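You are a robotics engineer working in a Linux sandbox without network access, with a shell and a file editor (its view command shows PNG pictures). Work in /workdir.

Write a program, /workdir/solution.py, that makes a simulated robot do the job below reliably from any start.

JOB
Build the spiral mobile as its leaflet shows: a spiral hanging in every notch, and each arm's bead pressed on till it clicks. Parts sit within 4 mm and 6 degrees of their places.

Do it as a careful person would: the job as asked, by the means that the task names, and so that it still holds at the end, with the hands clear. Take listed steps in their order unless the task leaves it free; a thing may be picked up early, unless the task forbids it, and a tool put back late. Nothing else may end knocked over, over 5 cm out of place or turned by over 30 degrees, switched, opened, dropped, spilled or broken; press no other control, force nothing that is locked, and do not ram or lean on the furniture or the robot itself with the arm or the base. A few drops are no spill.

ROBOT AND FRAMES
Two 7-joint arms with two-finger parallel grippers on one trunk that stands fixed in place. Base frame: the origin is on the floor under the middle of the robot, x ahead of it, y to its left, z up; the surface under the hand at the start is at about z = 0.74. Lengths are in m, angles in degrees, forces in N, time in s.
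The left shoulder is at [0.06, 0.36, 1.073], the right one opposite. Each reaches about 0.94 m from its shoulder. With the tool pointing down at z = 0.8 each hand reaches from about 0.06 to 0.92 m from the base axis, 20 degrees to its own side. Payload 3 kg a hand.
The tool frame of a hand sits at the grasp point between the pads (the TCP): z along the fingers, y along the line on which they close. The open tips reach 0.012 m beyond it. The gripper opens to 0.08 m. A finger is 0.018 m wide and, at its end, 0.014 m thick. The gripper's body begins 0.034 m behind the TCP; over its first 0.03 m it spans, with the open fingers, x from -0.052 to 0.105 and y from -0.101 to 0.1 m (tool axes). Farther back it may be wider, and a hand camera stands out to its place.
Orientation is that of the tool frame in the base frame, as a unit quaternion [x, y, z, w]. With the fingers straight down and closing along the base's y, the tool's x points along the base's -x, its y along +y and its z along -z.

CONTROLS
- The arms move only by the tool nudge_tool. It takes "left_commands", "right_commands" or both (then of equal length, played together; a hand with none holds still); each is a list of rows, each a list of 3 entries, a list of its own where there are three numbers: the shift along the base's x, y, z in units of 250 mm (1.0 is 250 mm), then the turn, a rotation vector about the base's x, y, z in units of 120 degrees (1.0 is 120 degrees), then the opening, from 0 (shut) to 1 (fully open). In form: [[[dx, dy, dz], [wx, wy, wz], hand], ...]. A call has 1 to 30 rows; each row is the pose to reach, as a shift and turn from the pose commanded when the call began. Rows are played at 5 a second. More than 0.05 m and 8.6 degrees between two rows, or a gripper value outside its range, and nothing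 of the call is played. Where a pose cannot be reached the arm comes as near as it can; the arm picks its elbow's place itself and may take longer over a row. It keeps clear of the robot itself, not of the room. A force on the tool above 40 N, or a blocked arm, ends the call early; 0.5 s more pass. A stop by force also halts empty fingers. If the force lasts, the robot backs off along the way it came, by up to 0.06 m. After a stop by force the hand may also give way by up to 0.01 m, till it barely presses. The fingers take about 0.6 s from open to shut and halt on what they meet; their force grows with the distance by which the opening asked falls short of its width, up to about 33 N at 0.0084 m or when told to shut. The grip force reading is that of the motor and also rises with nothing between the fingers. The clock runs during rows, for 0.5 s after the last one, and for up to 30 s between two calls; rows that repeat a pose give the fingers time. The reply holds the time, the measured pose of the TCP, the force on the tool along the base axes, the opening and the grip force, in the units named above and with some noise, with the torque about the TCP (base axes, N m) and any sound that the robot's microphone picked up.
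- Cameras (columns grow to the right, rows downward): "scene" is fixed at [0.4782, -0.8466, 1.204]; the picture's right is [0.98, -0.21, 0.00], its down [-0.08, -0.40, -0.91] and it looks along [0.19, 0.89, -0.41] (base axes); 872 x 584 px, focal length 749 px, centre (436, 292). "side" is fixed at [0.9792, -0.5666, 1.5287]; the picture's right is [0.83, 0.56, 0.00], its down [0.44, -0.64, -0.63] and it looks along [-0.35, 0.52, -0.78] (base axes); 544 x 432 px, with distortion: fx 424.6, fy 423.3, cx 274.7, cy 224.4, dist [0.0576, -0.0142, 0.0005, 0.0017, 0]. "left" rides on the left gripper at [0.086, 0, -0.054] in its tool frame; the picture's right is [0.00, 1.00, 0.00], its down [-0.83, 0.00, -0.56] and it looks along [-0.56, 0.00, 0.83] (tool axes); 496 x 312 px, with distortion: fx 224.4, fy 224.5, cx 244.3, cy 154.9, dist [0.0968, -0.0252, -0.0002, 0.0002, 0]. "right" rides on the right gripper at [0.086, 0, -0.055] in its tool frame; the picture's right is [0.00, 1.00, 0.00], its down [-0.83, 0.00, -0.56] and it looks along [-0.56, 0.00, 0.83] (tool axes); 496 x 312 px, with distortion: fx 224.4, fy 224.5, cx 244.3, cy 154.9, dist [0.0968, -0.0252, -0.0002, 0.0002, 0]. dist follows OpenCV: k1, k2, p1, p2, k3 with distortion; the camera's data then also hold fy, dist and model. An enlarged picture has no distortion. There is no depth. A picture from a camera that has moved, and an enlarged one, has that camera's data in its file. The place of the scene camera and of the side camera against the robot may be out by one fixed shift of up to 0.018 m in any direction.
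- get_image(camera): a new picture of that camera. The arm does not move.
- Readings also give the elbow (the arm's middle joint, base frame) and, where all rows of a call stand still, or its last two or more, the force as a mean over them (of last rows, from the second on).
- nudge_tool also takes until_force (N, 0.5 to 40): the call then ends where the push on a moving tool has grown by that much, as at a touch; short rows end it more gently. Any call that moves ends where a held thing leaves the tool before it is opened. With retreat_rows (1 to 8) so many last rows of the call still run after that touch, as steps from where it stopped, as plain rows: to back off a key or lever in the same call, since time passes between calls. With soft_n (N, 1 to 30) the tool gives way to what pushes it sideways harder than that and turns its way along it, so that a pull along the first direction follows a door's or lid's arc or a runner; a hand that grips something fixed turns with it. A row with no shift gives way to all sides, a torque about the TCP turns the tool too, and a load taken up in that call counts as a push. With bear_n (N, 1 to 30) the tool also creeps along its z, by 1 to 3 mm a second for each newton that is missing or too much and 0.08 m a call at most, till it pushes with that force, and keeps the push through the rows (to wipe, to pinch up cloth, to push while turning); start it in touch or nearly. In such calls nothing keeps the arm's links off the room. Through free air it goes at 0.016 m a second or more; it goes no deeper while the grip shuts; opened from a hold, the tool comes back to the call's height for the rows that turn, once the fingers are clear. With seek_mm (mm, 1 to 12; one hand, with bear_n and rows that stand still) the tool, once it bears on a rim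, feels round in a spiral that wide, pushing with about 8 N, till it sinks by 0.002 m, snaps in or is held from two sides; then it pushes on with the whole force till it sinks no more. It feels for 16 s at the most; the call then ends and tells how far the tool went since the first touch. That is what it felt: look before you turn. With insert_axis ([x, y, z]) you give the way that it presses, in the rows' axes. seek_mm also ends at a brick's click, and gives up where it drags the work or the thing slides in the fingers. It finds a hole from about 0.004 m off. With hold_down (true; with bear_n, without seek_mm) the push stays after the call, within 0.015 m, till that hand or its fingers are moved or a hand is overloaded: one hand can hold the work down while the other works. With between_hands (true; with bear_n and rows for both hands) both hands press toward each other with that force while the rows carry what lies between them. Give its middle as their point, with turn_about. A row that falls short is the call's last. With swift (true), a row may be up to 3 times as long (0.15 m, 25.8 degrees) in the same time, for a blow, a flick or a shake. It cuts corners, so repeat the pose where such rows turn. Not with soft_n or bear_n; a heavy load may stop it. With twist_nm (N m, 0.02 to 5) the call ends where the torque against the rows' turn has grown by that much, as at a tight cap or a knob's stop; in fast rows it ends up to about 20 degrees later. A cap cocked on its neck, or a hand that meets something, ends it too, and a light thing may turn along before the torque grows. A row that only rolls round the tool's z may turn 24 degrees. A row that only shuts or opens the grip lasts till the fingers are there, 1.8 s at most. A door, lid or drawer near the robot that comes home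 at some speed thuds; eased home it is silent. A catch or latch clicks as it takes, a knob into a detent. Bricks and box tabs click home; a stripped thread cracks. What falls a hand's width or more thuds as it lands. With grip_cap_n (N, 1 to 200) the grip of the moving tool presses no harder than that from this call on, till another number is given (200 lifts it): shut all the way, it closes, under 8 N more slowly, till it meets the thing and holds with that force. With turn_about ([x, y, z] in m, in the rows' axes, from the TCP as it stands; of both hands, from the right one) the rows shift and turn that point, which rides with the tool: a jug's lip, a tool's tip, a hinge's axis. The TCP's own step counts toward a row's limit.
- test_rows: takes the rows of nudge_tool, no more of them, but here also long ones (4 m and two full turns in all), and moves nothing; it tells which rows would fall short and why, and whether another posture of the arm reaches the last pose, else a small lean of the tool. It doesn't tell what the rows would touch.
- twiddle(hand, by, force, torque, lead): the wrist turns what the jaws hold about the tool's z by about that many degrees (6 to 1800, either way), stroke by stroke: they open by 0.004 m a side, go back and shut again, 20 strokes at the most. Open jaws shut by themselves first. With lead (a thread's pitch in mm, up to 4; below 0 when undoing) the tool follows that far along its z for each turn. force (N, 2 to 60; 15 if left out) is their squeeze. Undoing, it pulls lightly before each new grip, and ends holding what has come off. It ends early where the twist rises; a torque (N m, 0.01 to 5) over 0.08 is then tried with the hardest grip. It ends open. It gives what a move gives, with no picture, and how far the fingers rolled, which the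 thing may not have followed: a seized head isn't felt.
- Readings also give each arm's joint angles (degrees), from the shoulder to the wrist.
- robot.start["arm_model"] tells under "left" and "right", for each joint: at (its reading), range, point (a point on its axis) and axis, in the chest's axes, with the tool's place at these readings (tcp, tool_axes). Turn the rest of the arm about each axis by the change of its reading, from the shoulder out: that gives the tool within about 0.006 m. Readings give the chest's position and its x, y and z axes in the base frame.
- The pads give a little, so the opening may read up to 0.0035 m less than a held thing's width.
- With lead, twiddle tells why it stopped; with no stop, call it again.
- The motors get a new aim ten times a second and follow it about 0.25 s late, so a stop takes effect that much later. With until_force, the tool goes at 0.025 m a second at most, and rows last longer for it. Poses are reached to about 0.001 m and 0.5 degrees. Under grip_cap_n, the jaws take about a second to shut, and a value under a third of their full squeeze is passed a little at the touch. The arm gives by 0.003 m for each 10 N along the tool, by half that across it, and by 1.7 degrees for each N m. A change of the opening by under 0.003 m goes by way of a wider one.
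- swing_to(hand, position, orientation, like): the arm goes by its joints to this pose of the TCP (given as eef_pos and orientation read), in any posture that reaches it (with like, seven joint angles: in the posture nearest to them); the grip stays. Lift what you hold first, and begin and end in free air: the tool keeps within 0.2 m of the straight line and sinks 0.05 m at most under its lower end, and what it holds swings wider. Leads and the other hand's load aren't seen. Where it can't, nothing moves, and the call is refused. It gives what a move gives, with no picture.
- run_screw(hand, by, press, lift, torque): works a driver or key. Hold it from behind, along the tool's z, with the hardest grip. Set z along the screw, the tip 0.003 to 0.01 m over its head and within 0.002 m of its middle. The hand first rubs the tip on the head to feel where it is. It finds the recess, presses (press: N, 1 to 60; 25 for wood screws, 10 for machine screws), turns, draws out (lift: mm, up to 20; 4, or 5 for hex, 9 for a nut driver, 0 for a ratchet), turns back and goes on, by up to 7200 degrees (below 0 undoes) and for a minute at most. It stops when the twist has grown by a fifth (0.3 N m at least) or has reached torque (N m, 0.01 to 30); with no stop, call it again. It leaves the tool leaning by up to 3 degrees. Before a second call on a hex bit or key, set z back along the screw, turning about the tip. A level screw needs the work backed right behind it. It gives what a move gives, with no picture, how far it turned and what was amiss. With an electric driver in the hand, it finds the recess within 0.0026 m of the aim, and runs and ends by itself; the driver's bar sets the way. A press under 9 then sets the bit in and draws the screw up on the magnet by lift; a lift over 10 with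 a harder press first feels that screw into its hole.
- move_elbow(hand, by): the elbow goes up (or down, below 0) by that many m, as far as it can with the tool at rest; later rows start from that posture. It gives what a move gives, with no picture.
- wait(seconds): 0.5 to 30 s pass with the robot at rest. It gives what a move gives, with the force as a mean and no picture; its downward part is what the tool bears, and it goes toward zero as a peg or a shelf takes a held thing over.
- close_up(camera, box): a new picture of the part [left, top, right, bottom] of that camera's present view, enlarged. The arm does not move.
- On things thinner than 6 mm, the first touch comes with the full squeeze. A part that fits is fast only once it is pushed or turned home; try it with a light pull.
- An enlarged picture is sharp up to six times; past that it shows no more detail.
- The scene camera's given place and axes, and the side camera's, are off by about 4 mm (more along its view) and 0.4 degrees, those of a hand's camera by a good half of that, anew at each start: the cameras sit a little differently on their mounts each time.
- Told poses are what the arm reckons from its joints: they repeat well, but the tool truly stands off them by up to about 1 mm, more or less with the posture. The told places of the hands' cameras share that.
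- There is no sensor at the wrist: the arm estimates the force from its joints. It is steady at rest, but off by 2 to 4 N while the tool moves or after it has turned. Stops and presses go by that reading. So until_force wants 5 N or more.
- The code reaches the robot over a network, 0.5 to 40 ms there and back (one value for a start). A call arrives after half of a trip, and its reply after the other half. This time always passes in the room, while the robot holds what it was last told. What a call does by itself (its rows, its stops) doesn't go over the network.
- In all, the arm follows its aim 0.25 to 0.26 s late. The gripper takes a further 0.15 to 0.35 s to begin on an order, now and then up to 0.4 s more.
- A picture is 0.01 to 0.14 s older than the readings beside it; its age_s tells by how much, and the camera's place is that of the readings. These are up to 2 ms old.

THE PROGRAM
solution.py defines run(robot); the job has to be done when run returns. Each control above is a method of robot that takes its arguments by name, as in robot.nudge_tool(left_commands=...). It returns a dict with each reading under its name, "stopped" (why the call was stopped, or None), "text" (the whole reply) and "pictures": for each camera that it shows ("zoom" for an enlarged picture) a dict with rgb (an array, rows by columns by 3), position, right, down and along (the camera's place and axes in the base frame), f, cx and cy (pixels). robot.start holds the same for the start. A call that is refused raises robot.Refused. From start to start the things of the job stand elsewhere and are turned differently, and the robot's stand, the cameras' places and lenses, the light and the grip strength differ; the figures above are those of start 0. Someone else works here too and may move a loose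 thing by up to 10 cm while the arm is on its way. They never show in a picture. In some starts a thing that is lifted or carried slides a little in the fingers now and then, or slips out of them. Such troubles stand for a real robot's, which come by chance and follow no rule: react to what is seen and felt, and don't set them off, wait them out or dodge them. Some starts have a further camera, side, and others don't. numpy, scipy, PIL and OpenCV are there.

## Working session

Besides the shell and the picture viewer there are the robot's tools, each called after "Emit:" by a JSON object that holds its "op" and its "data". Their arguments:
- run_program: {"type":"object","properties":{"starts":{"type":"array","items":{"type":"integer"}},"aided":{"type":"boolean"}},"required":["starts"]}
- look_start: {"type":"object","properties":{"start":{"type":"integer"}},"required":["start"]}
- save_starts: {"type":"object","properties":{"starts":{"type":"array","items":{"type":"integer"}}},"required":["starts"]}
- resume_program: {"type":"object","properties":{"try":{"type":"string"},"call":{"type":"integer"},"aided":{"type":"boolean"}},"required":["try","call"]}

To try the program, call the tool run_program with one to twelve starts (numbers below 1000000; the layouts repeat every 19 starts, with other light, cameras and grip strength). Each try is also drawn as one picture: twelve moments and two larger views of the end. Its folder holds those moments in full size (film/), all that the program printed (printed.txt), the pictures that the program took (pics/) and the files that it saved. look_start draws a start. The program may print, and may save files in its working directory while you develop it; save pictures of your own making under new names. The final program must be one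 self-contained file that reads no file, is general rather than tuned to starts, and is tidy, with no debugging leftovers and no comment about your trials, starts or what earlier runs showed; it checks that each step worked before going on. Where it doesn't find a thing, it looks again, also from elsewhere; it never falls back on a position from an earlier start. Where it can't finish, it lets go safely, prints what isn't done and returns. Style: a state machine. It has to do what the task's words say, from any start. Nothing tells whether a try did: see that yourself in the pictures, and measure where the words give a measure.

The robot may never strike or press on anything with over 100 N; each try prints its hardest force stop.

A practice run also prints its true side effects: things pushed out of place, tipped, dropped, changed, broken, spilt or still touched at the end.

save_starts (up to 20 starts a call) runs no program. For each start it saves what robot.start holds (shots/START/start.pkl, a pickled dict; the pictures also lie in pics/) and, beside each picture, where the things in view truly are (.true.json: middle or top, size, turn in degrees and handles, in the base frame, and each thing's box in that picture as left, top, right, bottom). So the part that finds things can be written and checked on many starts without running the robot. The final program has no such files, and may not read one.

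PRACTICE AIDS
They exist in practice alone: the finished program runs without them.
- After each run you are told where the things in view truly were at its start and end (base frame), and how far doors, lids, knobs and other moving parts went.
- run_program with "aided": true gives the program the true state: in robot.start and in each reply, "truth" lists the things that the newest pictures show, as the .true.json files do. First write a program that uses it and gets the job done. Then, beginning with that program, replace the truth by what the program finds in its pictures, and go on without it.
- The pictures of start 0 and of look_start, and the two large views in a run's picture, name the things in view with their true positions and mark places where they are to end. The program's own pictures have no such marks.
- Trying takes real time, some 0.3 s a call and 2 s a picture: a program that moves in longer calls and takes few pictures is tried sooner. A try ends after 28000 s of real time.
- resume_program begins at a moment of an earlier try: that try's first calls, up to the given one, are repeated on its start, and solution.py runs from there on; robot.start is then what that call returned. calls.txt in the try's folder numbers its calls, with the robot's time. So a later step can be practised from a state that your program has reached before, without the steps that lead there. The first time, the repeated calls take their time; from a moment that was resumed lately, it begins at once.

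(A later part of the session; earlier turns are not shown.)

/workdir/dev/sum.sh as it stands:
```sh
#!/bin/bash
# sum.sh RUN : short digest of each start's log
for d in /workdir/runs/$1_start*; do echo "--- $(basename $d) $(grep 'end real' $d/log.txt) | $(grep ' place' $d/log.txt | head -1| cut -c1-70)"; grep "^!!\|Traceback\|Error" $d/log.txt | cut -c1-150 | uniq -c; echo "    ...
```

Emit:
{"op": "run_program", "data": {"starts": [76,78,65,67]}}

```text
start 76: the program ran to its end; ended at 1833 s after 1214 calls; force stops 0; side effects: none; picture: runs/038_start76/film.png
truly, at the start (base frame, m): mobile foot middle [0.821, -0.031, 0.755], turned -84.0 degrees; mobile post middle [0.764, -0.199, 0.749], turned -109.0 degrees; mobile hub middle [0.602, -0.145, 0.762], turned 63.0 degrees; mobile arm middle [0.752, -0.279, 0.76], turned -86.0 degrees; mobile spiral middle [0.608, 0.113, 0.754], turned -97.0 degrees; mobile spiral middle [0.786, 0.248, 0.754], turned -92.0 degrees; mobile arm middle [0.754, -0.315, 0.76], turned -86.0 degrees; mobile spiral middle [0.789, 0.178, 0.754], turned -89.0 degrees; mobile spiral middle [0.597, 0.183, 0.754], turned -89.0 degrees; mobile arm middle [0.756, -0.351, 0.76], turned -86.0 degrees; mobile spiral middle [0.607, 0.254, 0.754], turned -87.0 degrees; mobile spiral middle [0.821, 0.099, 0.754], turned -85.0 degrees; mobile arm middle [0.758, -0.387, 0.76], turned -86.0 degrees; mobile spiral middle [0.807, 0.342, 0.754], turned -104.0 degrees; mobile spiral middle [0.615, 0.34, 0.754], turned -97.0 degrees; end bead middle [0.61, 0.002, 0.749], turned -48.0 degrees
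truly, at the end (base frame, m): mobile foot middle [0.755, -0.104, 0.755], turned -91.0 degrees; mobile post middle [0.755, -0.104, 0.835], turned 90.0 degrees; mobile hub middle [0.755, -0.104, 0.926], turned -179.0 degrees; mobile arm middle [0.756, -0.173, 0.931], turned 0.0 degrees; mobile spiral middle [0.756, -0.162, 0.866], turned 1.0 degrees; mobile spiral middle [0.757, -0.203, 0.864], turned 1.0 degrees; mobile arm middle [0.824, -0.101, 0.931], turned 92.0 degrees; mobile spiral middle [0.697, -0.105, 0.866], turned -89.0 degrees; mobile spiral middle [0.853, -0.1, 0.864], turned 91.0 degrees; mobile arm middle [0.686, -0.106, 0.931], turned -89.0 degrees; mobile spiral middle [0.753, -0.046, 0.866], turned -178.0 degrees; mobile spiral middle [0.751, -0.005, 0.864], turned -177.0 degrees; mobile arm middle [0.753, -0.035, 0.931], turned -178.0 degrees; mobile spiral middle [0.812, -0.102, 0.866], turned 92.0 degrees; mobile spiral middle [0.656, -0.107, 0.864], turned -89.0 degrees; end bead middle [0.757, -0.233, 0.928], turned -6.0 degrees
Trouble with the post in the foot: the fingers missed the post.
Trouble with the arms in the hub: the arm didn't sit right in the fingers.
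Trouble with the arms in the hub: the arm didn't sit right in the fingers.
Trouble with the inner spirals: the orange spiral slipped out of the left hand.
Trouble with the inner spirals: the orange spiral slipped out of the left hand.
Trouble with the outer spirals: the green spiral slipped out of the left hand.
The mobile is built.

start 78: the program ran to its end; ended at 1735 s after 1065 calls; force stops 0; side effects: none; picture: runs/038_start78/film.png
truly, at the start (base frame, m): mobile foot middle [0.773, 0.038, 0.755], turned 114.0 degrees; mobile post middle [0.781, -0.113, 0.749], turned -106.0 degrees; mobile hub middle [0.646, -0.215, 0.762], turned 100.0 degrees; mobile arm middle [0.83, -0.209, 0.76], turned -109.0 degrees; mobile spiral middle [0.631, 0.181, 0.754], turned -87.0 degrees; mobile spiral middle [0.788, 0.289, 0.754], turned -91.0 degrees; mobile arm middle [0.819, -0.244, 0.76], turned -109.0 degrees; mobile spiral middle [0.799, 0.236, 0.754], turned -90.0 degrees; mobile spiral middle [0.617, 0.242, 0.754], turned -94.0 degrees; mobile arm middle [0.807, -0.278, 0.76], turned -109.0 degrees; mobile spiral middle [0.611, 0.304, 0.754], turned -95.0 degrees; mobile spiral middle [0.812, 0.177, 0.754], turned -92.0 degrees; mobile arm middle [0.796, -0.312, 0.76], turned -109.0 degrees; mobile spiral middle [0.881, 0.374, 0.754], turned -115.0 degrees; mobile spiral middle [0.651, 0.382, 0.754], turned -92.0 degrees; end bead middle [0.584, -0.109, 0.749], turned -99.0 degrees
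truly, at the end (base frame, m): mobile foot middle [0.72, -0.036, 0.755], turned 179.0 degrees; mobile post middle [0.72, -0.036, 0.835], turned 180.0 degrees; mobile hub middle [0.72, -0.036, 0.926], turned -89.0 degrees; mobile arm middle [0.721, -0.105, 0.931], turned 1.0 degrees; mobile spiral middle [0.662, -0.038, 0.866], turned -89.0 degrees; mobile spiral middle [0.722, -0.134, 0.864], turned 1.0 degrees; mobile arm middle [0.651, -0.038, 0.931], turned -90.0 degrees; mobile spiral middle [0.719, 0.021, 0.866], turned -179.0 degrees; mobile spiral middle [0.819, -0.033, 0.864], turned 91.0 degrees; mobile arm middle [0.719, 0.032, 0.931], turned 180.0 degrees; mobile spiral middle [0.721, -0.095, 0.866], turned 2.0 degrees; mobile spiral middle [0.718, 0.061, 0.864], turned -178.0 degrees; mobile arm middle [0.788, -0.034, 0.931], turned 91.0 degrees; mobile spiral middle [0.776, -0.035, 0.866], turned 93.0 degrees; mobile spiral middle [0.621, -0.038, 0.864], turned -89.0 degrees; end bead middle [0.723, -0.165, 0.928], turned -176.0 degrees
Trouble with the post in the foot: the fingers missed the post.
The mobile is built.

start 65: the program ran to its end; ended at 1770 s after 1115 calls; force stops 0; side effects: none; picture: runs/038_start65/film.png
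truly, at the start (base frame, m): mobile foot middle [0.768, 0.089, 0.755], turned 90.0 degrees; mobile post middle [0.687, -0.032, 0.749], turned -96.0 degrees; mobile hub middle [0.57, -0.216, 0.762], turned 108.0 degrees; mobile arm middle [0.715, -0.119, 0.76], turned -93.0 degrees; mobile spiral middle [0.577, 0.119, 0.754], turned -84.0 degrees; mobile spiral middle [0.851, 0.347, 0.754], turned -87.0 degrees; mobile arm middle [0.714, -0.155, 0.76], turned -93.0 degrees; mobile spiral middle [0.777, 0.276, 0.754], turned -88.0 degrees; mobile spiral middle [0.596, 0.292, 0.754], turned -91.0 degrees; mobile arm middle [0.712, -0.191, 0.76], turned -93.0 degrees; mobile spiral middle [0.57, 0.348, 0.754], turned -88.0 degrees; mobile spiral middle [0.736, 0.201, 0.754], turned -92.0 degrees; mobile arm middle [0.711, -0.227, 0.76], turned -93.0 degrees; mobile spiral middle [0.792, 0.441, 0.754], turned -98.0 degrees; mobile spiral middle [0.557, 0.406, 0.754], turned -88.0 degrees; end bead middle [0.604, -0.136, 0.749], turned -42.0 degrees
truly, at the end (base frame, m): mobile foot middle [0.664, 0.041, 0.755], turned 88.0 degrees; mobile post middle [0.664, 0.041, 0.835], turned 90.0 degrees; mobile hub middle [0.664, 0.041, 0.926], turned 90.0 degrees; mobile arm middle [0.665, -0.028, 0.931], turned 0.0 degrees; mobile spiral middle [0.664, -0.016, 0.866], turned 0.0 degrees; mobile spiral middle [0.665, -0.057, 0.864], turned 0.0 degrees; mobile arm middle [0.595, 0.039, 0.931], turned -89.0 degrees; mobile spiral middle [0.606, 0.04, 0.866], turned -88.0 degrees; mobile spiral middle [0.764, 0.042, 0.864], turned 91.0 degrees; mobile arm middle [0.664, 0.11, 0.931], turned 179.0 degrees; mobile spiral middle [0.664, 0.099, 0.866], turned -180.0 degrees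; mobile spiral middle [0.664, 0.14, 0.864], turned 180.0 degrees; mobile arm middle [0.733, 0.042, 0.931], turned 90.0 degrees; mobile spiral middle [0.722, 0.042, 0.866], turned 92.0 degrees; mobile spiral middle [0.565, 0.038, 0.864], turned -88.0 degrees; end bead middle [0.666, -0.088, 0.928], turned 180.0 degrees
The mobile is built.

start 67: the program ran to its end; ended at 1594 s after 1013 calls; force stops 0; side effects: none; picture: runs/038_start67/film.png
truly, at the start (base frame, m): mobile foot middle [0.794, -0.049, 0.755], turned 84.0 degrees; mobile post middle [0.779, -0.169, 0.749], turned -78.0 degrees; mobile hub middle [0.658, -0.322, 0.762], turned 20.0 degrees; mobile arm middle [0.809, -0.25, 0.76], turned -105.0 degrees; mobile spiral middle [0.612, 0.126, 0.754], turned -97.0 degrees; mobile spiral middle [0.814, 0.247, 0.754], turned -85.0 degrees; mobile arm middle [0.8, -0.285, 0.76], turned -105.0 degrees; mobile spiral middle [0.799, 0.186, 0.754], turned -90.0 degrees; mobile spiral middle [0.605, 0.201, 0.754], turned -91.0 degrees; mobile arm middle [0.791, -0.32, 0.76], turned -105.0 degrees; mobile spiral middle [0.644, 0.263, 0.754], turned -88.0 degrees; mobile spiral middle [0.807, 0.132, 0.754], turned -88.0 degrees; mobile arm middle [0.782, -0.355, 0.76], turned -105.0 degrees; mobile spiral middle [0.824, 0.336, 0.754], turned -102.0 degrees; mobile spiral middle [0.646, 0.359, 0.754], turned -70.0 degrees; end bead middle [0.68, -0.249, 0.749], turned 130.0 degrees
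truly, at the end (base frame, m): mobile foot middle [0.731, -0.06, 0.755], turned 88.0 degrees; mobile post middle [0.731, -0.06, 0.835], turned 89.0 degrees; mobile hub middle [0.731, -0.06, 0.926], turned 0.0 degrees; mobile arm middle [0.732, -0.128, 0.931], turned 0.0 degrees; mobile spiral middle [0.732, -0.118, 0.866], turned 0.0 degrees; mobile spiral middle [0.733, -0.158, 0.864], turned 2.0 degrees; mobile arm middle [0.662, -0.06, 0.931], turned -90.0 degrees; mobile spiral middle [0.789, -0.058, 0.866], turned 91.0 degrees; mobile spiral middle [0.83, -0.057, 0.864], turned 91.0 degrees; mobile arm middle [0.73, 0.009, 0.931], turned -180.0 degrees; mobile spiral middle [0.673, -0.06, 0.866], turned -89.0 degrees; mobile spiral middle [0.73, 0.037, 0.864], turned -178.0 degrees; mobile arm middle [0.8, -0.058, 0.931], turned 91.0 degrees; mobile spiral middle [0.73, -0.002, 0.866], turned -180.0 degrees; mobile spiral middle [0.632, -0.061, 0.864], turned -89.0 degrees; end bead middle [0.733, -0.188, 0.928], turned 179.0 degrees
Trouble with the post in the foot: the fingers met something above the post.
The mobile is built.
```

```bash
cd /workdir; dev/sum.sh 038
```

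```text
--- 038_start65 end real 1560 calls 1115 cpu 160 |    place [0.66 0.04 0.77] foot [0.7676 0.0877 0.77  ] -0.3423029908336
      1 !! The mobile is built.
    rings: 0.4/-0 0.6/-1 -0.3/-1 -0.2/1 0.2/1 0.4/-1 -0.7/-0 0.3/-1 0.1/-1 -0.7/-0 0.2/-1 -1.4/1 -0.2/-1  relays: 5 seeks: 0
--- 038_start67 end real 1381 calls 1013 cpu 129 |    place [ 0.73 -0.06  0.77] foot [ 0.791  -0.0479  0.77  ] -1.5088024
      1 !! Trouble with the post in the foot: the fingers met something above the post.
      1 !! The mobile is built.
    rings: 0.3/-0 0.9/1 1.4/0 -0.2/0 -0.3/-0 0.2/-1 -0.0/-2 1.2/-0 1.7/-0 -1.4/-2 -0.0/-2 -1.1/-1  relays: 3 seeks: 1
--- 038_start76 end real 1499 calls 1214 cpu 111 |    place [ 0.75 -0.11  0.77] foot [ 0.8231 -0.0313  0.77  ] 1.93013774
      1 !! Trouble with the post in the foot: the fingers missed the post.
      2 !! Trouble with the arms in the hub: the arm didn't sit right in the fingers.
      1 !! SLIP the orange spiral slipped out of the left hand step<go<leaving<take [0.6188 0.2541 0.8034]
      1 !! Trouble with the inner spirals: the orange spiral slipped out of the left hand.
      1 !! SLIP the orange spiral slipped out of the left hand step<go<leaving<take [0.8188 0.3387 0.804 ]
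      1 !! Trouble with the inner spirals: the orange spiral slipped out of the left hand.
      1 !! SLIP the green spiral slipped out of the left hand glide<cross_to<travel<travel [0.6687 0.1685 0.9212]
      1 !! Trouble with the outer spirals: the green spiral slipped out of the left hand.
      1 !! The mobile is built.
    rings: 0.6/0 1.0/1 -0.3/0 0.3/2 0.3/-1 0.2/-1 -0.6/-0 0.4/0 0.0/-1 -0.3/-2 -0.7/-2 -1.2/-1  relays: 2 seeks: 1
--- 038_start78 end real 1476 calls 1063 cpu 146 |    place [ 0.72 -0.04  0.77] foot [0.7731 0.0363 0.77  ] 5.25141134239
      1 !! Trouble with the post in the foot: the fingers missed the post.
      1 !! The mobile is built.
    rings: -0.6/2 0.8/0 1.0/2 1.8/1 0.9/-1 0.6/-1 -1.1/-1 0.7/1 0.7/1 -0.2/-1 0.3/-0 -0.9/-0  relays: 5 seeks: 1
```

```bash
cd /workdir; for s in 76 78 67; do L=runs/038_start$s/log.txt; grep "^      post" $L; grep -B7 -m1 "trouble in take" $L | sed 's/ q=\[[^]]*\]//' | cut -c1-170;  sed -n '/trouble in take/,/== set_hub/p' $L | grep "fit \|EXAM\|==\|grip<take" | sed 's/ q=\[[^]]*\]//' | cut -c1-150; done; L=runs/038_start76/log.txt; grep -B1 "== put_back" $L | grep fit; grep "fit .* inspect<fit_arm" runs/03[78]*/log.txt | awk '{printf "%s:%s ", $3, substr($5,5)}'
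```

```text
      post [ 0.7652 -0.1996  0.749 ] 0 0.61
   fit 3 close_in<take<fetch<set_post sup=0.99 p=[ 0.7649 -0.1998  0.749 ] yaw=0.0 d=[ 0.  -0.3  0.2] r=[0.1 0.  0. ] 
[52] t=78 nudge r grip<take<fetch<set_post p=[0.7658, -0.1996, 0.8654] F=[-0.5, -0.4, 0.0] o=0.04  
[53] t=79 nudge r step<go<take<fetch p=[0.7644, -0.1995, 0.8165] F=[-2.5, -0.1, 0.3] o=0.04  
[54] t=82 nudge r step<go<take<fetch p=[0.765, -0.1996, 0.7559] F=[0.8, 1.5, 2.9] o=0.04  
[55] t=84 nudge r grip<take<fetch<set_post p=[0.765, -0.1997, 0.7558] F=[1.7, 1.2, 2.7] o=0.0  
[56] t=85 nudge r grip<leaving<take<fetch p=[0.765, -0.1997, 0.7558] F=[1.9, 1.1, 2.5] o=0.04  
[57] t=86 nudge r step<go<leaving<take p=[0.7651, -0.1999, 0.8059] F=[0.8, 1.3, 0.0] o=0.04  
   trouble in take the fingers missed the post
== search ['post'] real=63
   EXAM 4 post views=3: [ 0.815 -0.166  0.749] yaw=83 askew=0
== set_post [None] real=83
   fit 5 view_socket<set_post sup=0.98 p=[ 0.8218 -0.0309  0.77  ] yaw=5.9 d=[-0.2  0.3  0. ] r=[0.  0.  0.1] 
== take ['right', 'post', True] real=89
   fit 6 close_in<take<fetch<set_post sup=0.95 p=[ 0.8152 -0.1668  0.7492] yaw=83.3 d=[-0.  -0.4 -0.7] r=[ 0.1 -0.  -0. ] 
[74] t=122 nudge r grip<take<fetch<set_post p=[0.8146, -0.1659, 0.8653] F=[0.3, 1.8, 1.1] o=0.04  
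[77] t=127 nudge r grip<take<fetch<set_post p=[0.8148, -0.1674, 0.7556] F=[0.2, 0.6, 0.4] o=0.0174  
   fit 7 inspect<set_post sup=0.89 p=[ 0.8218 -0.0303  0.8944] yaw=-174.0 d=[ 0.4  0.1 -0.1] r=[ 0.1 -0.2 -0.2] 
== set_hub [None] real=121
== search ['orange spiral'] real=639
   EXAM 88 orange spiral views=3: [0.608 0.253 0.758] yaw=3 askew=5 roll=1
== hang_inner [2] real=651
== take ['left', 'orange spiral', True] real=651
   fit 89 close_in<take<fetch<hang sup=0.93 p=[0.6641 0.2559 0.7531] yaw=3.1 d=[ 0.4  0.3 -0.1] r=[-0.3 -2.3 -0. ] 
[557] t=819 nudge l grip<take<fetch<hang p=[0.6185, 0.2528, 0.8666] F=[-0.2, -0.4, -0.7] o=0.0458  
[560] t=825 nudge l grip<take<fetch<hang p=[0.6194, 0.2532, 0.7551] F=[-1.8, -0.3, 0.2] o=0.0269  
== turn_to [0] real=659
   fit 90 fit_hub<view_hub<grip_hub<turn_to sup=0.96 p=[ 0.7563 -0.1065  0.9262] yaw=0.2 d=[-0.  -0.1  0.1] r=[-0.1  0.   0. ] 
   fit 91 fit_hub<view_hub<turn_to<hang sup=0.99 p=[ 0.7563 -0.1069  0.9261] yaw=-0.2 d=[ 0.5 -0.4  0.1] r=[-0.1  0.   0.1] 
   fit 92 view_arm<come_to_arm<hang<hang_inner sup=0.87 p=[ 0.6246 -0.1048  0.9305] yaw=0.0 d=[-0.7  1.5  1.6] r=[0.  0.1 0.2] 
   fit 93 inspect<come_to_arm<hang<hang_inner sup=0.84 p=[ 0.5616 -0.1065  0.9644] yaw=-48.8 d=[ 0.3  0.3 -1.1] r=[0.1 2.  0.3] 
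== thread ['inner', (-0.035, -0.012)] real=688
   fit 94 view_arm<true_up<hang<hang_inner sup=0.89 p=[ 0.6241 -0.1052  0.93  ] yaw=0.0 d=[-1.2  1.1  1.2] r=[ 0.  -0.2  0.3] 
== find_ring ['inner', 'orange'] real=698
== hang_inner [1] real=698
== turn_to [90] real=698
   fit 95 fit_hub<view_hub<grip_hub<turn_to sup=0.96 p=[ 0.7555 -0.1067  0.9261] yaw=-0.3 d=[-0.8  0.1 -0.1] r=[ 0.  -0.1 -0. ] 
   fit 96 fit_hub<view_hub<turn_to<fetch sup=0.99 p=[ 0.7551 -0.1068  0.9261] yaw=90.8 d=[-0.4  0.7  0.1] r=[-0.2  0.3 -0.1] 
== take ['left', 'orange spiral', True] real=719
[619] t=913 nudge l grip<take<fetch<hang p=[0.4599, 0.4698, 1.0996] F=[1.0, -0.5, -0.5] o=0.08  
   fit 97 close_in<take<fetch<hang sup=0.89 p=[0.8618 0.3284 0.7539] yaw=-13.7 d=[ 0.  -0.2 -0.1] r=[ 0.1 -0.5 -0. ] 
[624] t=920 nudge l grip<take<fetch<hang p=[0.8193, 0.3401, 0.8641] F=[0.1, 3.6, -1.1] o=0.046  
[627] t=926 nudge l grip<take<fetch<hang p=[0.8175, 0.339, 0.7529] F=[-0.8, 1.4, 2.1] o=0.0272  
== search ['orange spiral'] real=731
   EXAM 98 orange spiral views=3: [0.808 0.341 0.756] yaw=-14 askew=3 roll=-0
== hang_inner [1] real=740
== take ['left', 'orange spiral', True] real=740
   fit 99 close_in<take<fetch<hang sup=0.98 p=[0.8624 0.327  0.753 ] yaw=-13.6 d=[-0.  -0.9 -0. ] r=[ 0.  -1.5  0. ] 
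[645] t=952 nudge l grip<take<fetch<hang p=[0.8194, 0.3387, 0.865] F=[-1.6, 0.7, 0.3] o=0.0456  
[648] t=958 nudge l grip<take<fetch<hang p=[0.819, 0.3376, 0.7546] F=[-0.6, 0.7, 1.7] o=0.0271  
== turn_to [90] real=751
   fit 100 fit_hub<view_hub<grip_hub<turn_to sup=0.96 p=[ 0.7554 -0.1067  0.9263] yaw=90.7 d=[ 0.1 -0.2  0.2] r=[-0.2  0.1 -0.1] 
   fit 101 fit_hub<view_hub<turn_to<hang sup=0.93 p=[ 0.7556 -0.1071  0.9262] yaw=89.9 d=[-0.6  0.2  0.2] r=[-0.3  0.3  0.6] 
   fit 102 view_arm<come_to_arm<hang<hang_inner sup=0.87 p=[ 0.621  -0.1091  0.9291] yaw=2.1 d=[-3.7 -2.3  1.1] r=[ 0.  -0.1  2.2] 
   fit 103 inspect<come_to_arm<hang<hang_inner sup=0.88 p=[ 0.5604 -0.107   0.9637] yaw=1.9 d=[ 0.6 -0.  -1. ] r=[ 0.1  0.8 -0. ] 
== thread ['inner', (-0.035, -0.012)] real=785
   fit 104 view_arm<true_up<hang<hang_inner sup=0.85 p=[ 0.6207 -0.1091  0.9287] yaw=2.0 d=[-4.  -2.3  0.7] r=[ 0.  -0.5  2.1] 
== find_ring ['inner', 'orange'] real=796
== hang_outer [1] real=796
== take ['left', 'blue spiral', True] real=796
[688] t=1012 nudge l grip<take<fetch<hang p=[0.5592, -0.1072, 0.9186] F=[1.6, 1.3, 0.4] o=0.08  
   fit 105 close_in<take<fetch<hang sup=0.90 p=[0.6535 0.1839 0.7538] yaw=1.2 d=[-0.  -0.4 -0.2] r=[-0.2 -0.5  0. ] 
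[695] t=1020 nudge l grip<take<fetch<hang p=[0.608, 0.1833, 0.8632] F=[-0.5, 2.9, 2.5] o=0.046  
[698] t=1027 nudge l grip<take<fetch<hang p=[0.6086, 0.183, 0.7535] F=[0.7, -0.4, -0.3] o=0.0271  
== turn_to [90] real=806
   fit 106 view_arm<come_to_arm<hang<hang_outer sup=0.83 p=[ 0.621  -0.1092  0.9281] yaw=2.0 d=[-3.8 -2.3  0.1] r=[-0.  -0.5  2.1] 
   fit 107 inspect<come_to_arm<hang<hang_outer sup=0.93 p=[ 0.5592 -0.1069  0.9628] yaw=-131.8 d=[-0.2  0.1  0.3] r=[ 0.3 -0.9  0.1] 
== thread ['outer', (-0.035, -0.012)] real=819
   fit 108 view_arm<true_up<hang<hang_outer sup=0.73 p=[ 0.621  -0.1091  0.9266] yaw=2.1 d=[-3.8 -2.3 -1.4] r=[ 0.  -1.3  2.1] 
== find_ring ['outer', 'blue'] real=827
== hang_outer [0] real=828
== turn_to [180] real=828
   fit 109 fit_hub<view_hub<grip_hub<turn_to sup=0.95 p=[ 0.7547 -0.107   0.9262] yaw=89.9 d=[0.1 0.9 0. ] r=[ 0.3 -0.1 -0. ] 
   fit 110 fit_hub<view_hub<turn_to<fetch sup=0.93 p=[ 0.7565 -0.1068  0.926 ] yaw=-179.3 d=[-0.7  0.3  0. ] r=[ 0.1  0.5 -0.4] 
== take ['left', 'green spiral', True] real=850
[742] t=1089 nudge l grip<take<fetch<hang p=[0.4601, 0.4701, 1.0999] F=[1.1, -2.2, 1.1] o=0.08  
   fit 111 close_in<take<fetch<hang sup=0.90 p=[0.8417 0.2461 0.7539] yaw=-2.1 d=[-0.2 -0.1 -0.1] r=[-0.1 -0.5 -0. ] 
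[747] t=1096 nudge l grip<take<fetch<hang p=[0.7973, 0.2473, 0.8639] F=[-0.9, 3.4, 0.3] o=0.046  
[750] t=1102 nudge l grip<take<fetch<hang p=[0.797, 0.2475, 0.7535] F=[-0.6, -1.0, -0.5] o=0.0271  
== turn_to [180] real=860
== search ['green spiral'] real=868
   EXAM 112 green spiral views=3: [0.708 0.277 0.755] yaw=8 askew=1 roll=-44
== hang_outer [0] real=880
== roll ['green spiral'] real=880
== search ['green spiral'] real=890
   EXAM 113 green spiral views=3: [0.711 0.264 0.755] yaw=7 askew=1 roll=-0
== hang_outer [0] real=902
== take ['left', 'green spiral', True] real=902
   fit 114 close_in<take<fetch<hang sup=0.93 p=[0.7672 0.2705 0.7535] yaw=7.4 d=[ 0.3 -0.3 -0. ] r=[ 0.2 -0.4  0. ] 
[792] t=1174 nudge l grip<take<fetch<hang p=[0.7223, 0.265, 0.8645] F=[-0.6, -0.4, -1.2] o=0.0458  
[796] t=1181 nudge l grip<take<fetch<hang p=[0.7226, 0.265, 0.7542] F=[-0.2, -0.1, 1.9] o=0.0272  
== turn_to [180] real=911
   fit 115 fit_hub<view_hub<grip_hub<turn_to sup=0.97 p=[ 0.7563 -0.1064  0.9261] yaw=-179.2 d=[ 0.3 -0.4  0.1] r=[ 0.1 -0.   0.1] 
   fit 116 fit_hub<view_hub<turn_to<hang sup=0.97 p=[ 0.7562 -0.1068  0.9262] yaw=179.5 d=[-0.3  0.4  0.2] r=[ 0.3  0.3 -0. ] 
   fit 117 view_arm<come_to_arm<hang<hang_outer sup=0.90 p=[ 0.6238 -0.1037  0.9293] yaw=-0.4 d=[-1.4  2.   1.1] r=[ 0.  -0.1  0. ] 
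   fit 118 inspect<come_to_arm<hang<hang_outer sup=0.77 p=[ 0.5608 -0.1058  0.9639] yaw=-57.6 d=[0.1 0.  0.2] r=[0.  0.2 0. ] 
== thread ['outer', (-0.035, -0.012)] real=940
   fit 119 view_arm<true_up<hang<hang_outer sup=0.66 p=[ 0.6231 -0.1042  0.9278] yaw=-0.4 d=[-2.2  1.5 -0.4] r=[ 0.  -0.8  0. ] 
== find_ring ['outer', 'green'] real=949
== hang_outer [3] real=949
== turn_to [-90] real=949
   fit 120 fit_hub<view_hub<grip_hub<turn_to sup=0.96 p=[ 0.7552 -0.1066  0.926 ] yaw=179.6 d=[ 0.9 -0.2 -0.1] r=[-0.6 -0.   0.1] 
   fit 121 fit_hub<view_hub<turn_to<fetch sup=0.95 p=[ 0.7563 -0.1062  0.9261] yaw=-89.4 d=[-0.2  0.5  0.1] r=[-0.2 -0.1 -0.2] 
== take ['left', 'purple spiral', True] real=973
[854] t=1266 nudge l grip<take<fetch<hang p=[0.46, 0.4699, 1.0998] F=[2.4, -0.3, -1.1] o=0.08  
   fit 122 close_in<take<fetch<hang sup=0.88 p=[0.6715 0.3335 0.7538] yaw=-6.2 d=[ 0.  -0.3 -0.2] r=[ 0.1 -0.6  0. ] 
[859] t=1272 nudge l grip<take<fetch<hang p=[0.6254, 0.3402, 0.864] F=[0.9, 2.3, -0.2] o=0.046  
[862] t=1279 nudge l grip<take<fetch<hang p=[0.6268, 0.3389, 0.7528] F=[-1.3, -1.5, 1.2] o=0.0271  
== turn_to [-90] real=982
   fit 123 view_arm<come_to_arm<hang<hang_outer sup=0.84 p=[ 0.6247 -0.1065  0.9305] yaw=0.7 d=[-0.7  1.1  1.2] r=[ 0.  -0.   0.1] 
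   fit 124 inspect<come_to_arm<hang<hang_outer sup=0.84 p=[ 0.5598 -0.1088  0.9641] yaw=34.3 d=[-0.2 -0.   0.4] r=[ 0.2 -1.  -0. ] 
== thread ['outer', (-0.035, -0.012)] real=996
   fit 125 view_arm<true_up<hang<hang_outer sup=0.77 p=[ 0.6246 -0.1065  0.9288] yaw=0.8 d=[-0.8  1.2 -0.5] r=[-0.  -0.8  0.2] 
== find_ring ['outer', 'purple'] real=1005
== hang_outer [2] real=1005
== turn_to [0] real=1005
   fit 126 fit_hub<view_hub<grip_hub<turn_to sup=0.97 p=[ 0.7558 -0.1062  0.9261] yaw=-89.4 d=[-0.1 -0.5  0. ] r=[0.  0.1 0. ] 
   fit 127 fit_hub<view_hub<turn_to<fetch sup=0.93 p=[ 0.7557 -0.1068  0.9261] yaw=0.6 d=[-0.1 -0.3  0.1] r=[-0.3 -0.  -0.4] 
== take ['left', 'yellow spiral', True] real=1027
[906] t=1340 nudge l grip<take<fetch<hang p=[0.4601, 0.4698, 1.1001] F=[3.3, -1.4, -0.3] o=0.08  
   fit 128 close_in<take<fetch<hang sup=0.85 p=[0.8772 0.1041 0.7539] yaw=6.1 d=[ 0.  -0.3 -0.1] r=[ 0.1 -0.3 -0. ] 
[912] t=1348 nudge l grip<take<fetch<hang p=[0.8327, 0.0994, 0.8649] F=[0.6, -0.6, 1.6] o=0.046  
[916] t=1356 nudge l grip<take<fetch<hang p=[0.8321, 0.0992, 0.7545] F=[-1.3, 0.2, 0.3] o=0.0272  
== turn_to [0] real=1039
   fit 129 view_arm<come_to_arm<hang<hang_outer sup=0.83 p=[ 0.6243 -0.1069  0.9302] yaw=0.9 d=[-0.5  1.2  1.4] r=[-0.   0.1  0.3] 
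   fit 130 inspect<come_to_arm<hang<hang_outer sup=0.85 p=[ 0.5674 -0.1095  0.9634] yaw=0.0 d=[ 0.4  0.2 -0.8] r=[-0.1  0.3  0.2] 
== thread ['outer', (-0.035, -0.012)] real=1066
   fit 131 view_arm<true_up<hang<hang_outer sup=0.79 p=[ 0.624  -0.107   0.9289] yaw=0.9 d=[-0.8  1.2  0.2] r=[ 0.  -0.5  0.3] 
== find_ring ['outer', 'yellow'] real=1075
== press_bead [2] real=1076
== take ['left', 'yellow bead', True] real=1076
[941] t=1395 nudge l grip<take<fetch<press_bead p=[0.5602, -0.1086, 0.9189] F=[-0.4, 0.0, 0.3] o=0.08  
   fit 132 close_in<take<fetch<press_bead sup=0.99 p=[ 0.559 -0.239  0.747] yaw=0.0 d=[ 0.  -0.2  0. ] r=[0. 0. 0.] 
[949] t=1407 nudge l grip<take<fetch<press_bead p=[0.5598, -0.2397, 0.8632] F=[0.2, 2.0, 1.5] o=0.04  
[952] t=1414 nudge l grip<take<fetch<press_bead p=[0.5593, -0.2383, 0.7536] F=[1.7, -0.2, -2.4] o=0.0192  
[953] t=1416 nudge l grip<take<fetch<press_bead p=[0.5593, -0.2383, 0.7536] F=[1.8, -0.3, -2.3] o=0.0186  
== turn_to [0] real=1089
   fit 133 fit_hub<view_hub<grip_hub<holding_hub sup=0.97 p=[ 0.7558 -0.1064  0.9262] yaw=0.6 d=[0.1 0.4 0. ] r=[ 0.4 -0.3 -0. ] 
   fit 134 view_arm<come_to_arm<press_bead sup=0.74 p=[ 0.6242 -0.1071  0.9302] yaw=0.9 d=[-0.7  0.7  1.5] r=[0.  0.1 0.3] 
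   fit 135 inspect<come_to_arm<press_bead sup=0.94 p=[ 0.5659 -0.1083  0.9191] yaw=0.8 d=[-0.   0.1 -0.6] r=[0. 0. 0.] 
== true_arm [2] real=1138
   fit 136 view_arm<true_arm<press_bead sup=0.72 p=[ 0.6254 -0.1095  0.9318] yaw=2.3 d=[ 0.6 -1.8  3. ] r=[0.  0.8 1.7] 
   fit 137 true_arm<press_bead sup=0.86 p=[ 0.6274 -0.1094  0.9318] yaw=-179.8 d=[-0.  0.  0.] r=[0. 0. 0.] 
== find_ring ['outer', 'yellow'] real=1146
== press_bead [1] real=1149
== turn_to [90] real=1149
   fit 138 fit_hub<view_hub<grip_hub<turn_to sup=0.95 p=[ 0.7548 -0.1067  0.9261] yaw=0.6 d=[-1.1 -0.3  0.1] r=[-0.1  0.   0.1] 
   fit 139 fit_hub<view_hub<turn_to<fetch sup=0.97 p=[ 0.7548 -0.1066  0.9261] yaw=90.4 d=[-0.1  1.   0.1] r=[-0.1  0.  -0.4] 
== take ['left', 'blue bead', True] real=1172
[1007] t=1502 nudge l grip<take<fetch<press_bead p=[0.4601, 0.4695, 1.1005] F=[0.8, -3.8, -0.2] o=0.08  
   fit 140 close_in<take<fetch<press_bead sup=0.94 p=[ 0.6082 -0.2316  0.747 ] yaw=0.0 d=[0.1 0.5 0. ] r=[0. 0. 0.] 
[1014] t=1513 nudge l grip<take<fetch<press_bead p=[0.6086, -0.2316, 0.8641] F=[-1.7, -0.3, -0.4] o=0.04  
[1017] t=1520 nudge l grip<take<fetch<press_bead p=[0.6083, -0.2316, 0.7544] F=[3.5, 0.7, -3.0] o=0.0185  
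[1018] t=1521 nudge l grip<take<fetch<press_bead p=[0.6082, -0.2316, 0.7544] F=[3.5, 0.7, -3.2] o=0.018  
== turn_to [90] real=1186
   fit 141 fit_hub<view_hub<grip_hub<holding_hub sup=0.93 p=[ 0.7553 -0.1063  0.9261] yaw=90.4 d=[ 0.2 -0.5 -0. ] r=[-0. -0.  0.] 
   fit 142 view_arm<come_to_arm<press_bead sup=0.74 p=[ 0.6212 -0.11    0.9289] yaw=2.5 d=[-3.8 -2.6  0.3] r=[-0.  -0.5  2. ] 
   fit 143 inspect<come_to_arm<press_bead sup=0.97 p=[ 0.5656 -0.1079  0.92  ] yaw=-179.7 d=[-0.1  0.1 -1.4] r=[0. 0. 0.] 
== true_arm [1] real=1255
   fit 144 view_arm<true_arm<press_bead sup=0.80 p=[ 0.6263 -0.1101  0.9302] yaw=2.6 d=[ 1.4 -2.7  1.4] r=[-0.   0.2  2.2] 
   fit 145 true_arm<press_bead sup=0.78 p=[ 0.6277 -0.1101  0.9302] yaw=-179.7 d=[-0.  -0.1  0.6] r=[0. 0. 0.] 
== find_ring ['outer', 'blue'] real=1261
== press_bead [0] real=1264
== turn_to [180] real=1264
   fit 146 fit_hub<view_hub<grip_hub<turn_to sup=0.97 p=[ 0.7545 -0.1067  0.9261] yaw=90.5 d=[-0.2  1.3  0.1] r=[-0.2  0.1  0.1] 
   fit 147 fit_hub<view_hub<turn_to<fetch sup=0.93 p=[ 0.7559 -0.1061  0.9261] yaw=-179.3 d=[-0.1 -0.3  0.1] r=[ 0.2  0.4 -0.3] 
== take ['left', 'green bead', True] real=1288
[1074] t=1616 nudge l grip<take<fetch<press_bead p=[0.4597, 0.4709, 1.1] F=[1.4, -1.0, -0.1] o=0.08  
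   fit 148 close_in<take<fetch<press_bead sup=0.94 p=[0.6091 0.0027 0.747 ] yaw=0.0 d=[-0.2 -0.2  0. ] r=[0. 0. 0.] 
[1080] t=1626 nudge l grip<take<fetch<press_bead p=[0.6089, 0.0013, 0.8638] F=[0.1, -1.4, 1.1] o=0.04  
[1083] t=1633 nudge l grip<take<fetch<press_bead p=[0.6092, 0.002, 0.7533] F=[-0.7, -0.3, -0.7] o=0.0187  
[1084] t=1634 nudge l grip<take<fetch<press_bead p=[0.6092, 0.002, 0.7533] F=[-0.9, -0.4, -0.8] o=0.018  
== turn_to [180] real=1301
   fit 149 fit_hub<view_hub<grip_hub<holding_hub sup=0.93 p=[ 0.7562 -0.1059  0.9262] yaw=-179.2 d=[-0.3 -0.2  0.1] r=[-0.  -0.4  0.1] 
   fit 150 view_arm<come_to_arm<press_bead sup=0.71 p=[ 0.6243 -0.106   0.9298] yaw=0.9 d=[-0.5  2.2  1.1] r=[-0.   0.1  0.1] 
   fit 151 inspect<come_to_arm<press_bead sup=0.97 p=[ 0.5663 -0.1093  0.9187] yaw=-179.6 d=[-0.   0.  -0.6] r=[0. 0. 0.] 
== true_arm [0] real=1356
   fit 152 view_arm<true_arm<press_bead sup=0.70 p=[ 0.6271 -0.1068  0.9307] yaw=1.2 d=[2.2 1.4 1.9] r=[0.  0.5 0.5] 
   fit 153 true_arm<press_bead sup=0.77 p=[ 0.6288 -0.1067  0.9305] yaw=-179.3 d=[-0.3  0.1  0.3] r=[0. 0. 0.] 
== find_ring ['outer', 'green'] real=1362
== press_bead [3] real=1364
== relay ['purple bead'] real=1366
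== take ['right', 'purple bead', False] real=1367
   fit 154 close_in<take<relay<free sup=0.97 p=[ 0.6164 -0.3178  0.747 ] yaw=0.0 d=[-0.1  0.   0. ] r=[0. 0. 0.] 
[1126] t=1697 nudge r grip<take<relay<free p=[0.615, -0.3181, 0.8634] F=[-0.6, -0.6, 0.6] o=0.04  
[1129] t=1704 nudge r grip<take<relay<free p=[0.6162, -0.3172, 0.7533] F=[0.3, 1.4, 0.4] o=0.0184  
[1130] t=1705 nudge r grip<take<relay<free p=[0.6162, -0.3172, 0.7533] F=[0.4, 1.7, 0.5] o=0.0179  
== press_bead [3] real=1388
== turn_to [-90] real=1388
   fit 155 fit_hub<view_hub<grip_hub<turn_to sup=0.96 p=[ 0.7549 -0.1061  0.9261] yaw=-179.2 d=[ 1.  -0.4  0.1] r=[ 0.1 -0.   0. ] 
   fit 156 fit_hub<view_hub<turn_to<fetch sup=0.96 p=[ 0.7563 -0.1054  0.9261] yaw=-89.0 d=[-1.   0.4  0.1] r=[ 0.3 -0.1  0. ] 
== take ['left', 'purple bead', True] real=1410
[1156] t=1750 nudge l grip<take<fetch<press_bead p=[0.46, 0.4701, 1.0994] F=[-0.3, -1.4, 0.8] o=0.08  
   fit 157 close_in<take<fetch<press_bead sup=0.99 p=[ 0.5401 -0.259   0.747 ] yaw=0.0 d=[ 0.3 -0.3  0. ] r=[0. 0. 0.] 
[1163] t=1757 nudge l grip<take<fetch<press_bead p=[0.5402, -0.2598, 0.8634] F=[-1.6, 1.0, 1.3] o=0.04  
[1166] t=1764 nudge l grip<take<fetch<press_bead p=[0.5396, -0.2585, 0.7533] F=[-0.3, 1.3, -0.1] o=0.0184  
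[1167] t=1766 nudge l grip<take<fetch<press_bead p=[0.5396, -0.2584, 0.7532] F=[-0.3, 1.2, 0.0] o=0.0179  
== turn_to [-90] real=1421
   fit 158 fit_hub<view_hub<grip_hub<holding_hub sup=0.93 p=[ 0.7567 -0.1051  0.926 ] yaw=-89.1 d=[-0.3  0.5 -0.1] r=[-0.7  0.  -0.1] 
   fit 159 view_arm<come_to_arm<press_bead sup=0.79 p=[ 0.624  -0.1075  0.9303] yaw=1.0 d=[-0.9  0.9  1.7] r=[-0.   0.1  0.2] 
   fit 160 inspect<come_to_arm<press_bead sup=0.94 p=[ 0.5688 -0.1088  0.9191] yaw=167.4 d=[0.  0.1 2.4] r=[0. 0. 0.] 
== true_arm [3] real=1483
   fit 161 view_arm<true_arm<press_bead sup=0.79 p=[ 0.626  -0.1092  0.9306] yaw=2.2 d=[ 1.1 -0.8  1.8] r=[-0.   0.3  1.3] 
   fit 162 true_arm<press_bead sup=0.91 p=[ 0.6274 -0.1092  0.9306] yaw=-179.2 d=[-0.  -0.1  0.6] r=[0. 0. 0.] 
== find_ring ['outer', 'purple'] real=1489
== finish [None] real=1492
== turn_to [-90] real=1492
   fit 163 fit_hub<view_hub<finish sup=0.91 p=[ 0.7563 -0.1048  0.9262] yaw=-89.3 d=[-1.6  0.5  0.2] r=[-0.1  0.1 -0.1] 
   fit 164 finish sup=1.00 p=[ 0.7583 -0.2331  0.9288] yaw=-87.8 d=[-0.1 -0.4 -0.6] r=[0. 0. 0.] 
   fit 165 finish sup=0.94 p=[ 0.8838 -0.0997  0.9289] yaw=-1.0 d=[-0.  -3.5 -1.3] r=[0. 0. 0.] 
   fit 166 finish sup=1.00 p=[0.7507 0.022  0.9293] yaw=89.2 d=[-0.  -3.9 -2. ] r=[0. 0. 0.] 
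   fit 167 finish sup=0.87 p=[ 0.629  -0.1085  0.9292] yaw=-177.4 d=[-0.  -2.  -1.5] r=[0. 0. 0.] 
== let_go [] real=1497
      post [ 0.781  -0.1137  0.749 ] 0 0.81
   fit 6 close_in<take<fetch<set_post sup=0.59 p=[ 0.7818 -0.1397  0.749 ] yaw=0.0 d=[ 0.  -1.1  0. ] r=[-0.1  0.   0. ] 
[86] t=148 nudge r grip<take<fetch<set_post p=[0.7801, -0.1399, 0.8653] F=[1.8, 4.2, -0.7] o=0.0296  
[87] t=149 nudge r step<go<take<fetch p=[0.7818, -0.1404, 0.8163] F=[2.9, 4.0, 0.6] o=0.0296  
[88] t=152 nudge r step<go<take<fetch p=[0.7817, -0.1395, 0.7559] F=[-0.4, -0.6, 0.6] o=0.0296  
[89] t=153 nudge r grip<take<fetch<set_post p=[0.7817, -0.1394, 0.7559] F=[-0.6, -0.7, 0.7] o=0.0  
[90] t=154 nudge r grip<leaving<take<fetch p=[0.7817, -0.1394, 0.7559] F=[-1.0, -0.7, 0.6] o=0.03  
[91] t=156 nudge r step<go<leaving<take p=[0.7818, -0.1397, 0.8053] F=[-1.1, -0.7, 0.8] o=0.03  
   trouble in take the fingers missed the post
== search ['post'] real=99
   EXAM 7 post views=3: [ 0.745 -0.084  0.751] yaw=121 askew=1
== set_post [None] real=116
   fit 8 view_socket<set_post sup=1.00 p=[0.7733 0.0389 0.77  ] yaw=23.4 d=[-0.2  0.3  0. ] r=[ 0.  0. -0.] 
== take ['right', 'post', True] real=120
   fit 9 close_in<take<fetch<set_post sup=0.60 p=[ 0.7448 -0.0839  0.7507] yaw=120.7 d=[ 0.  -0.1  0.1] r=[ 0.6 -0.   0. ] 
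[109] t=189 nudge r grip<take<fetch<set_post p=[0.7447, -0.0843, 0.8657] F=[-0.6, 1.6, 1.1] o=0.0399  
[112] t=195 nudge r grip<take<fetch<set_post p=[0.7448, -0.0841, 0.7554] F=[0.5, -2.7, 0.3] o=0.0175  
   fit 10 inspect<set_post sup=1.00 p=[0.7745 0.0401 0.8946] yaw=-156.7 d=[-0.6  0.3  1.3] r=[-0.  -0.9  0.1] 
== set_hub [None] real=176
      post [ 0.7769 -0.1667  0.749 ] 0 0.62
== take ['right', 'post', True] real=63
[61] t=96 swing r swing_to<swing<cross_to<travel p=[0.7767, -0.1671, 0.8654] F=[0.0, 0.0, -0.8] o=0.08  
   fit 4 close_in<take<fetch<set_post sup=0.60 p=[ 0.7793 -0.1681  0.749 ] yaw=0.0 d=[0.  0.1 0. ] r=[-0.  0.  0.] 
[64] t=98 nudge r grip<take<fetch<set_post p=[0.777, -0.1669, 0.8657] F=[0.4, 1.1, -1.4] o=0.0402  
[65] t=99 nudge r step<go<take<fetch p=[0.7792, -0.1676, 0.8167] F=[0.9, -1.1, -1.4] o=0.0402  
[66] t=102 nudge r step<go<take<fetch p=[0.7801, -0.1675, 0.7718] F=[0.7, 2.5, 2.0] o=0.0402 stopped in row 3 (right hand): the force on the tool changed by as much as wa
[67] t=103 nudge r step<go<leaving<take p=[0.7782, -0.1683, 0.8045] F=[-0.1, 0.7, -1.1] o=0.0402  
   trouble in take the fingers met something above the post
== search ['post'] real=70
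   EXAM 5 post views=3: [ 0.705 -0.166  0.747] yaw=84 askew=1
== set_post [None] real=88
   fit 6 view_socket<set_post sup=1.00 p=[ 0.794  -0.0489  0.77  ] yaw=-5.4 d=[-0.  -0.2  0. ] r=[ 0.  0. -0.] 
== take ['right', 'post', True] real=92
   fit 7 close_in<take<fetch<set_post sup=0.58 p=[ 0.7061 -0.166   0.7474] yaw=83.9 d=[-0.   0.4  0.9] r=[-0.2 -0.   0. ] 
[85] t=135 nudge r grip<take<fetch<set_post p=[0.7054, -0.1657, 0.866] F=[1.6, 2.2, 0.7] o=0.0402  
[88] t=141 nudge r grip<take<fetch<set_post p=[0.7062, -0.1664, 0.7562] F=[-0.1, -1.2, 1.3] o=0.0175  
   fit 8 inspect<set_post sup=0.92 p=[ 0.7928 -0.0489  0.8945] yaw=174.9 d=[ 1.1  0.1 -0.3] r=[ 0.1  0.8 -0.1] 
== set_hub [None] real=121
   fit 27 inspect<fit_arm sup=0.22 p=[ 0.7576 -0.2566  1.0027] yaw=90.6 d=[ 0.8 -0.3  2.1] r=[-0.  -3.2 -0.3] 
   fit 32 inspect<fit_arm sup=0.23 p=[ 0.7579 -0.2577  1.0005] yaw=91.2 d=[ 1.3 -1.1  1.6] r=[ 0.  -2.4 -1. ] 
14:0.65 15:0.64 27:0.67 28:0.65 39:0.67 40:0.67 53:0.64 54:0.65 13:0.70 32:0.73 43:0.64 44:0.66 55:0.67 56:0.67 14:0.71 25:0.70 36:0.73 47:0.69 48:0.69 15:0.84 28:0.75 39:0.63 40:0.63 51:0.64 52:0.63 14:0.61 15:0.59 26:0.24 27:0.22 31:0.16 32:0.23 36:0.59 37:0.56 48:0.60 49:0.61 60:0.96 19:0.77 30:0.76 41:0.73 52:0.70 53:0.72 
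```

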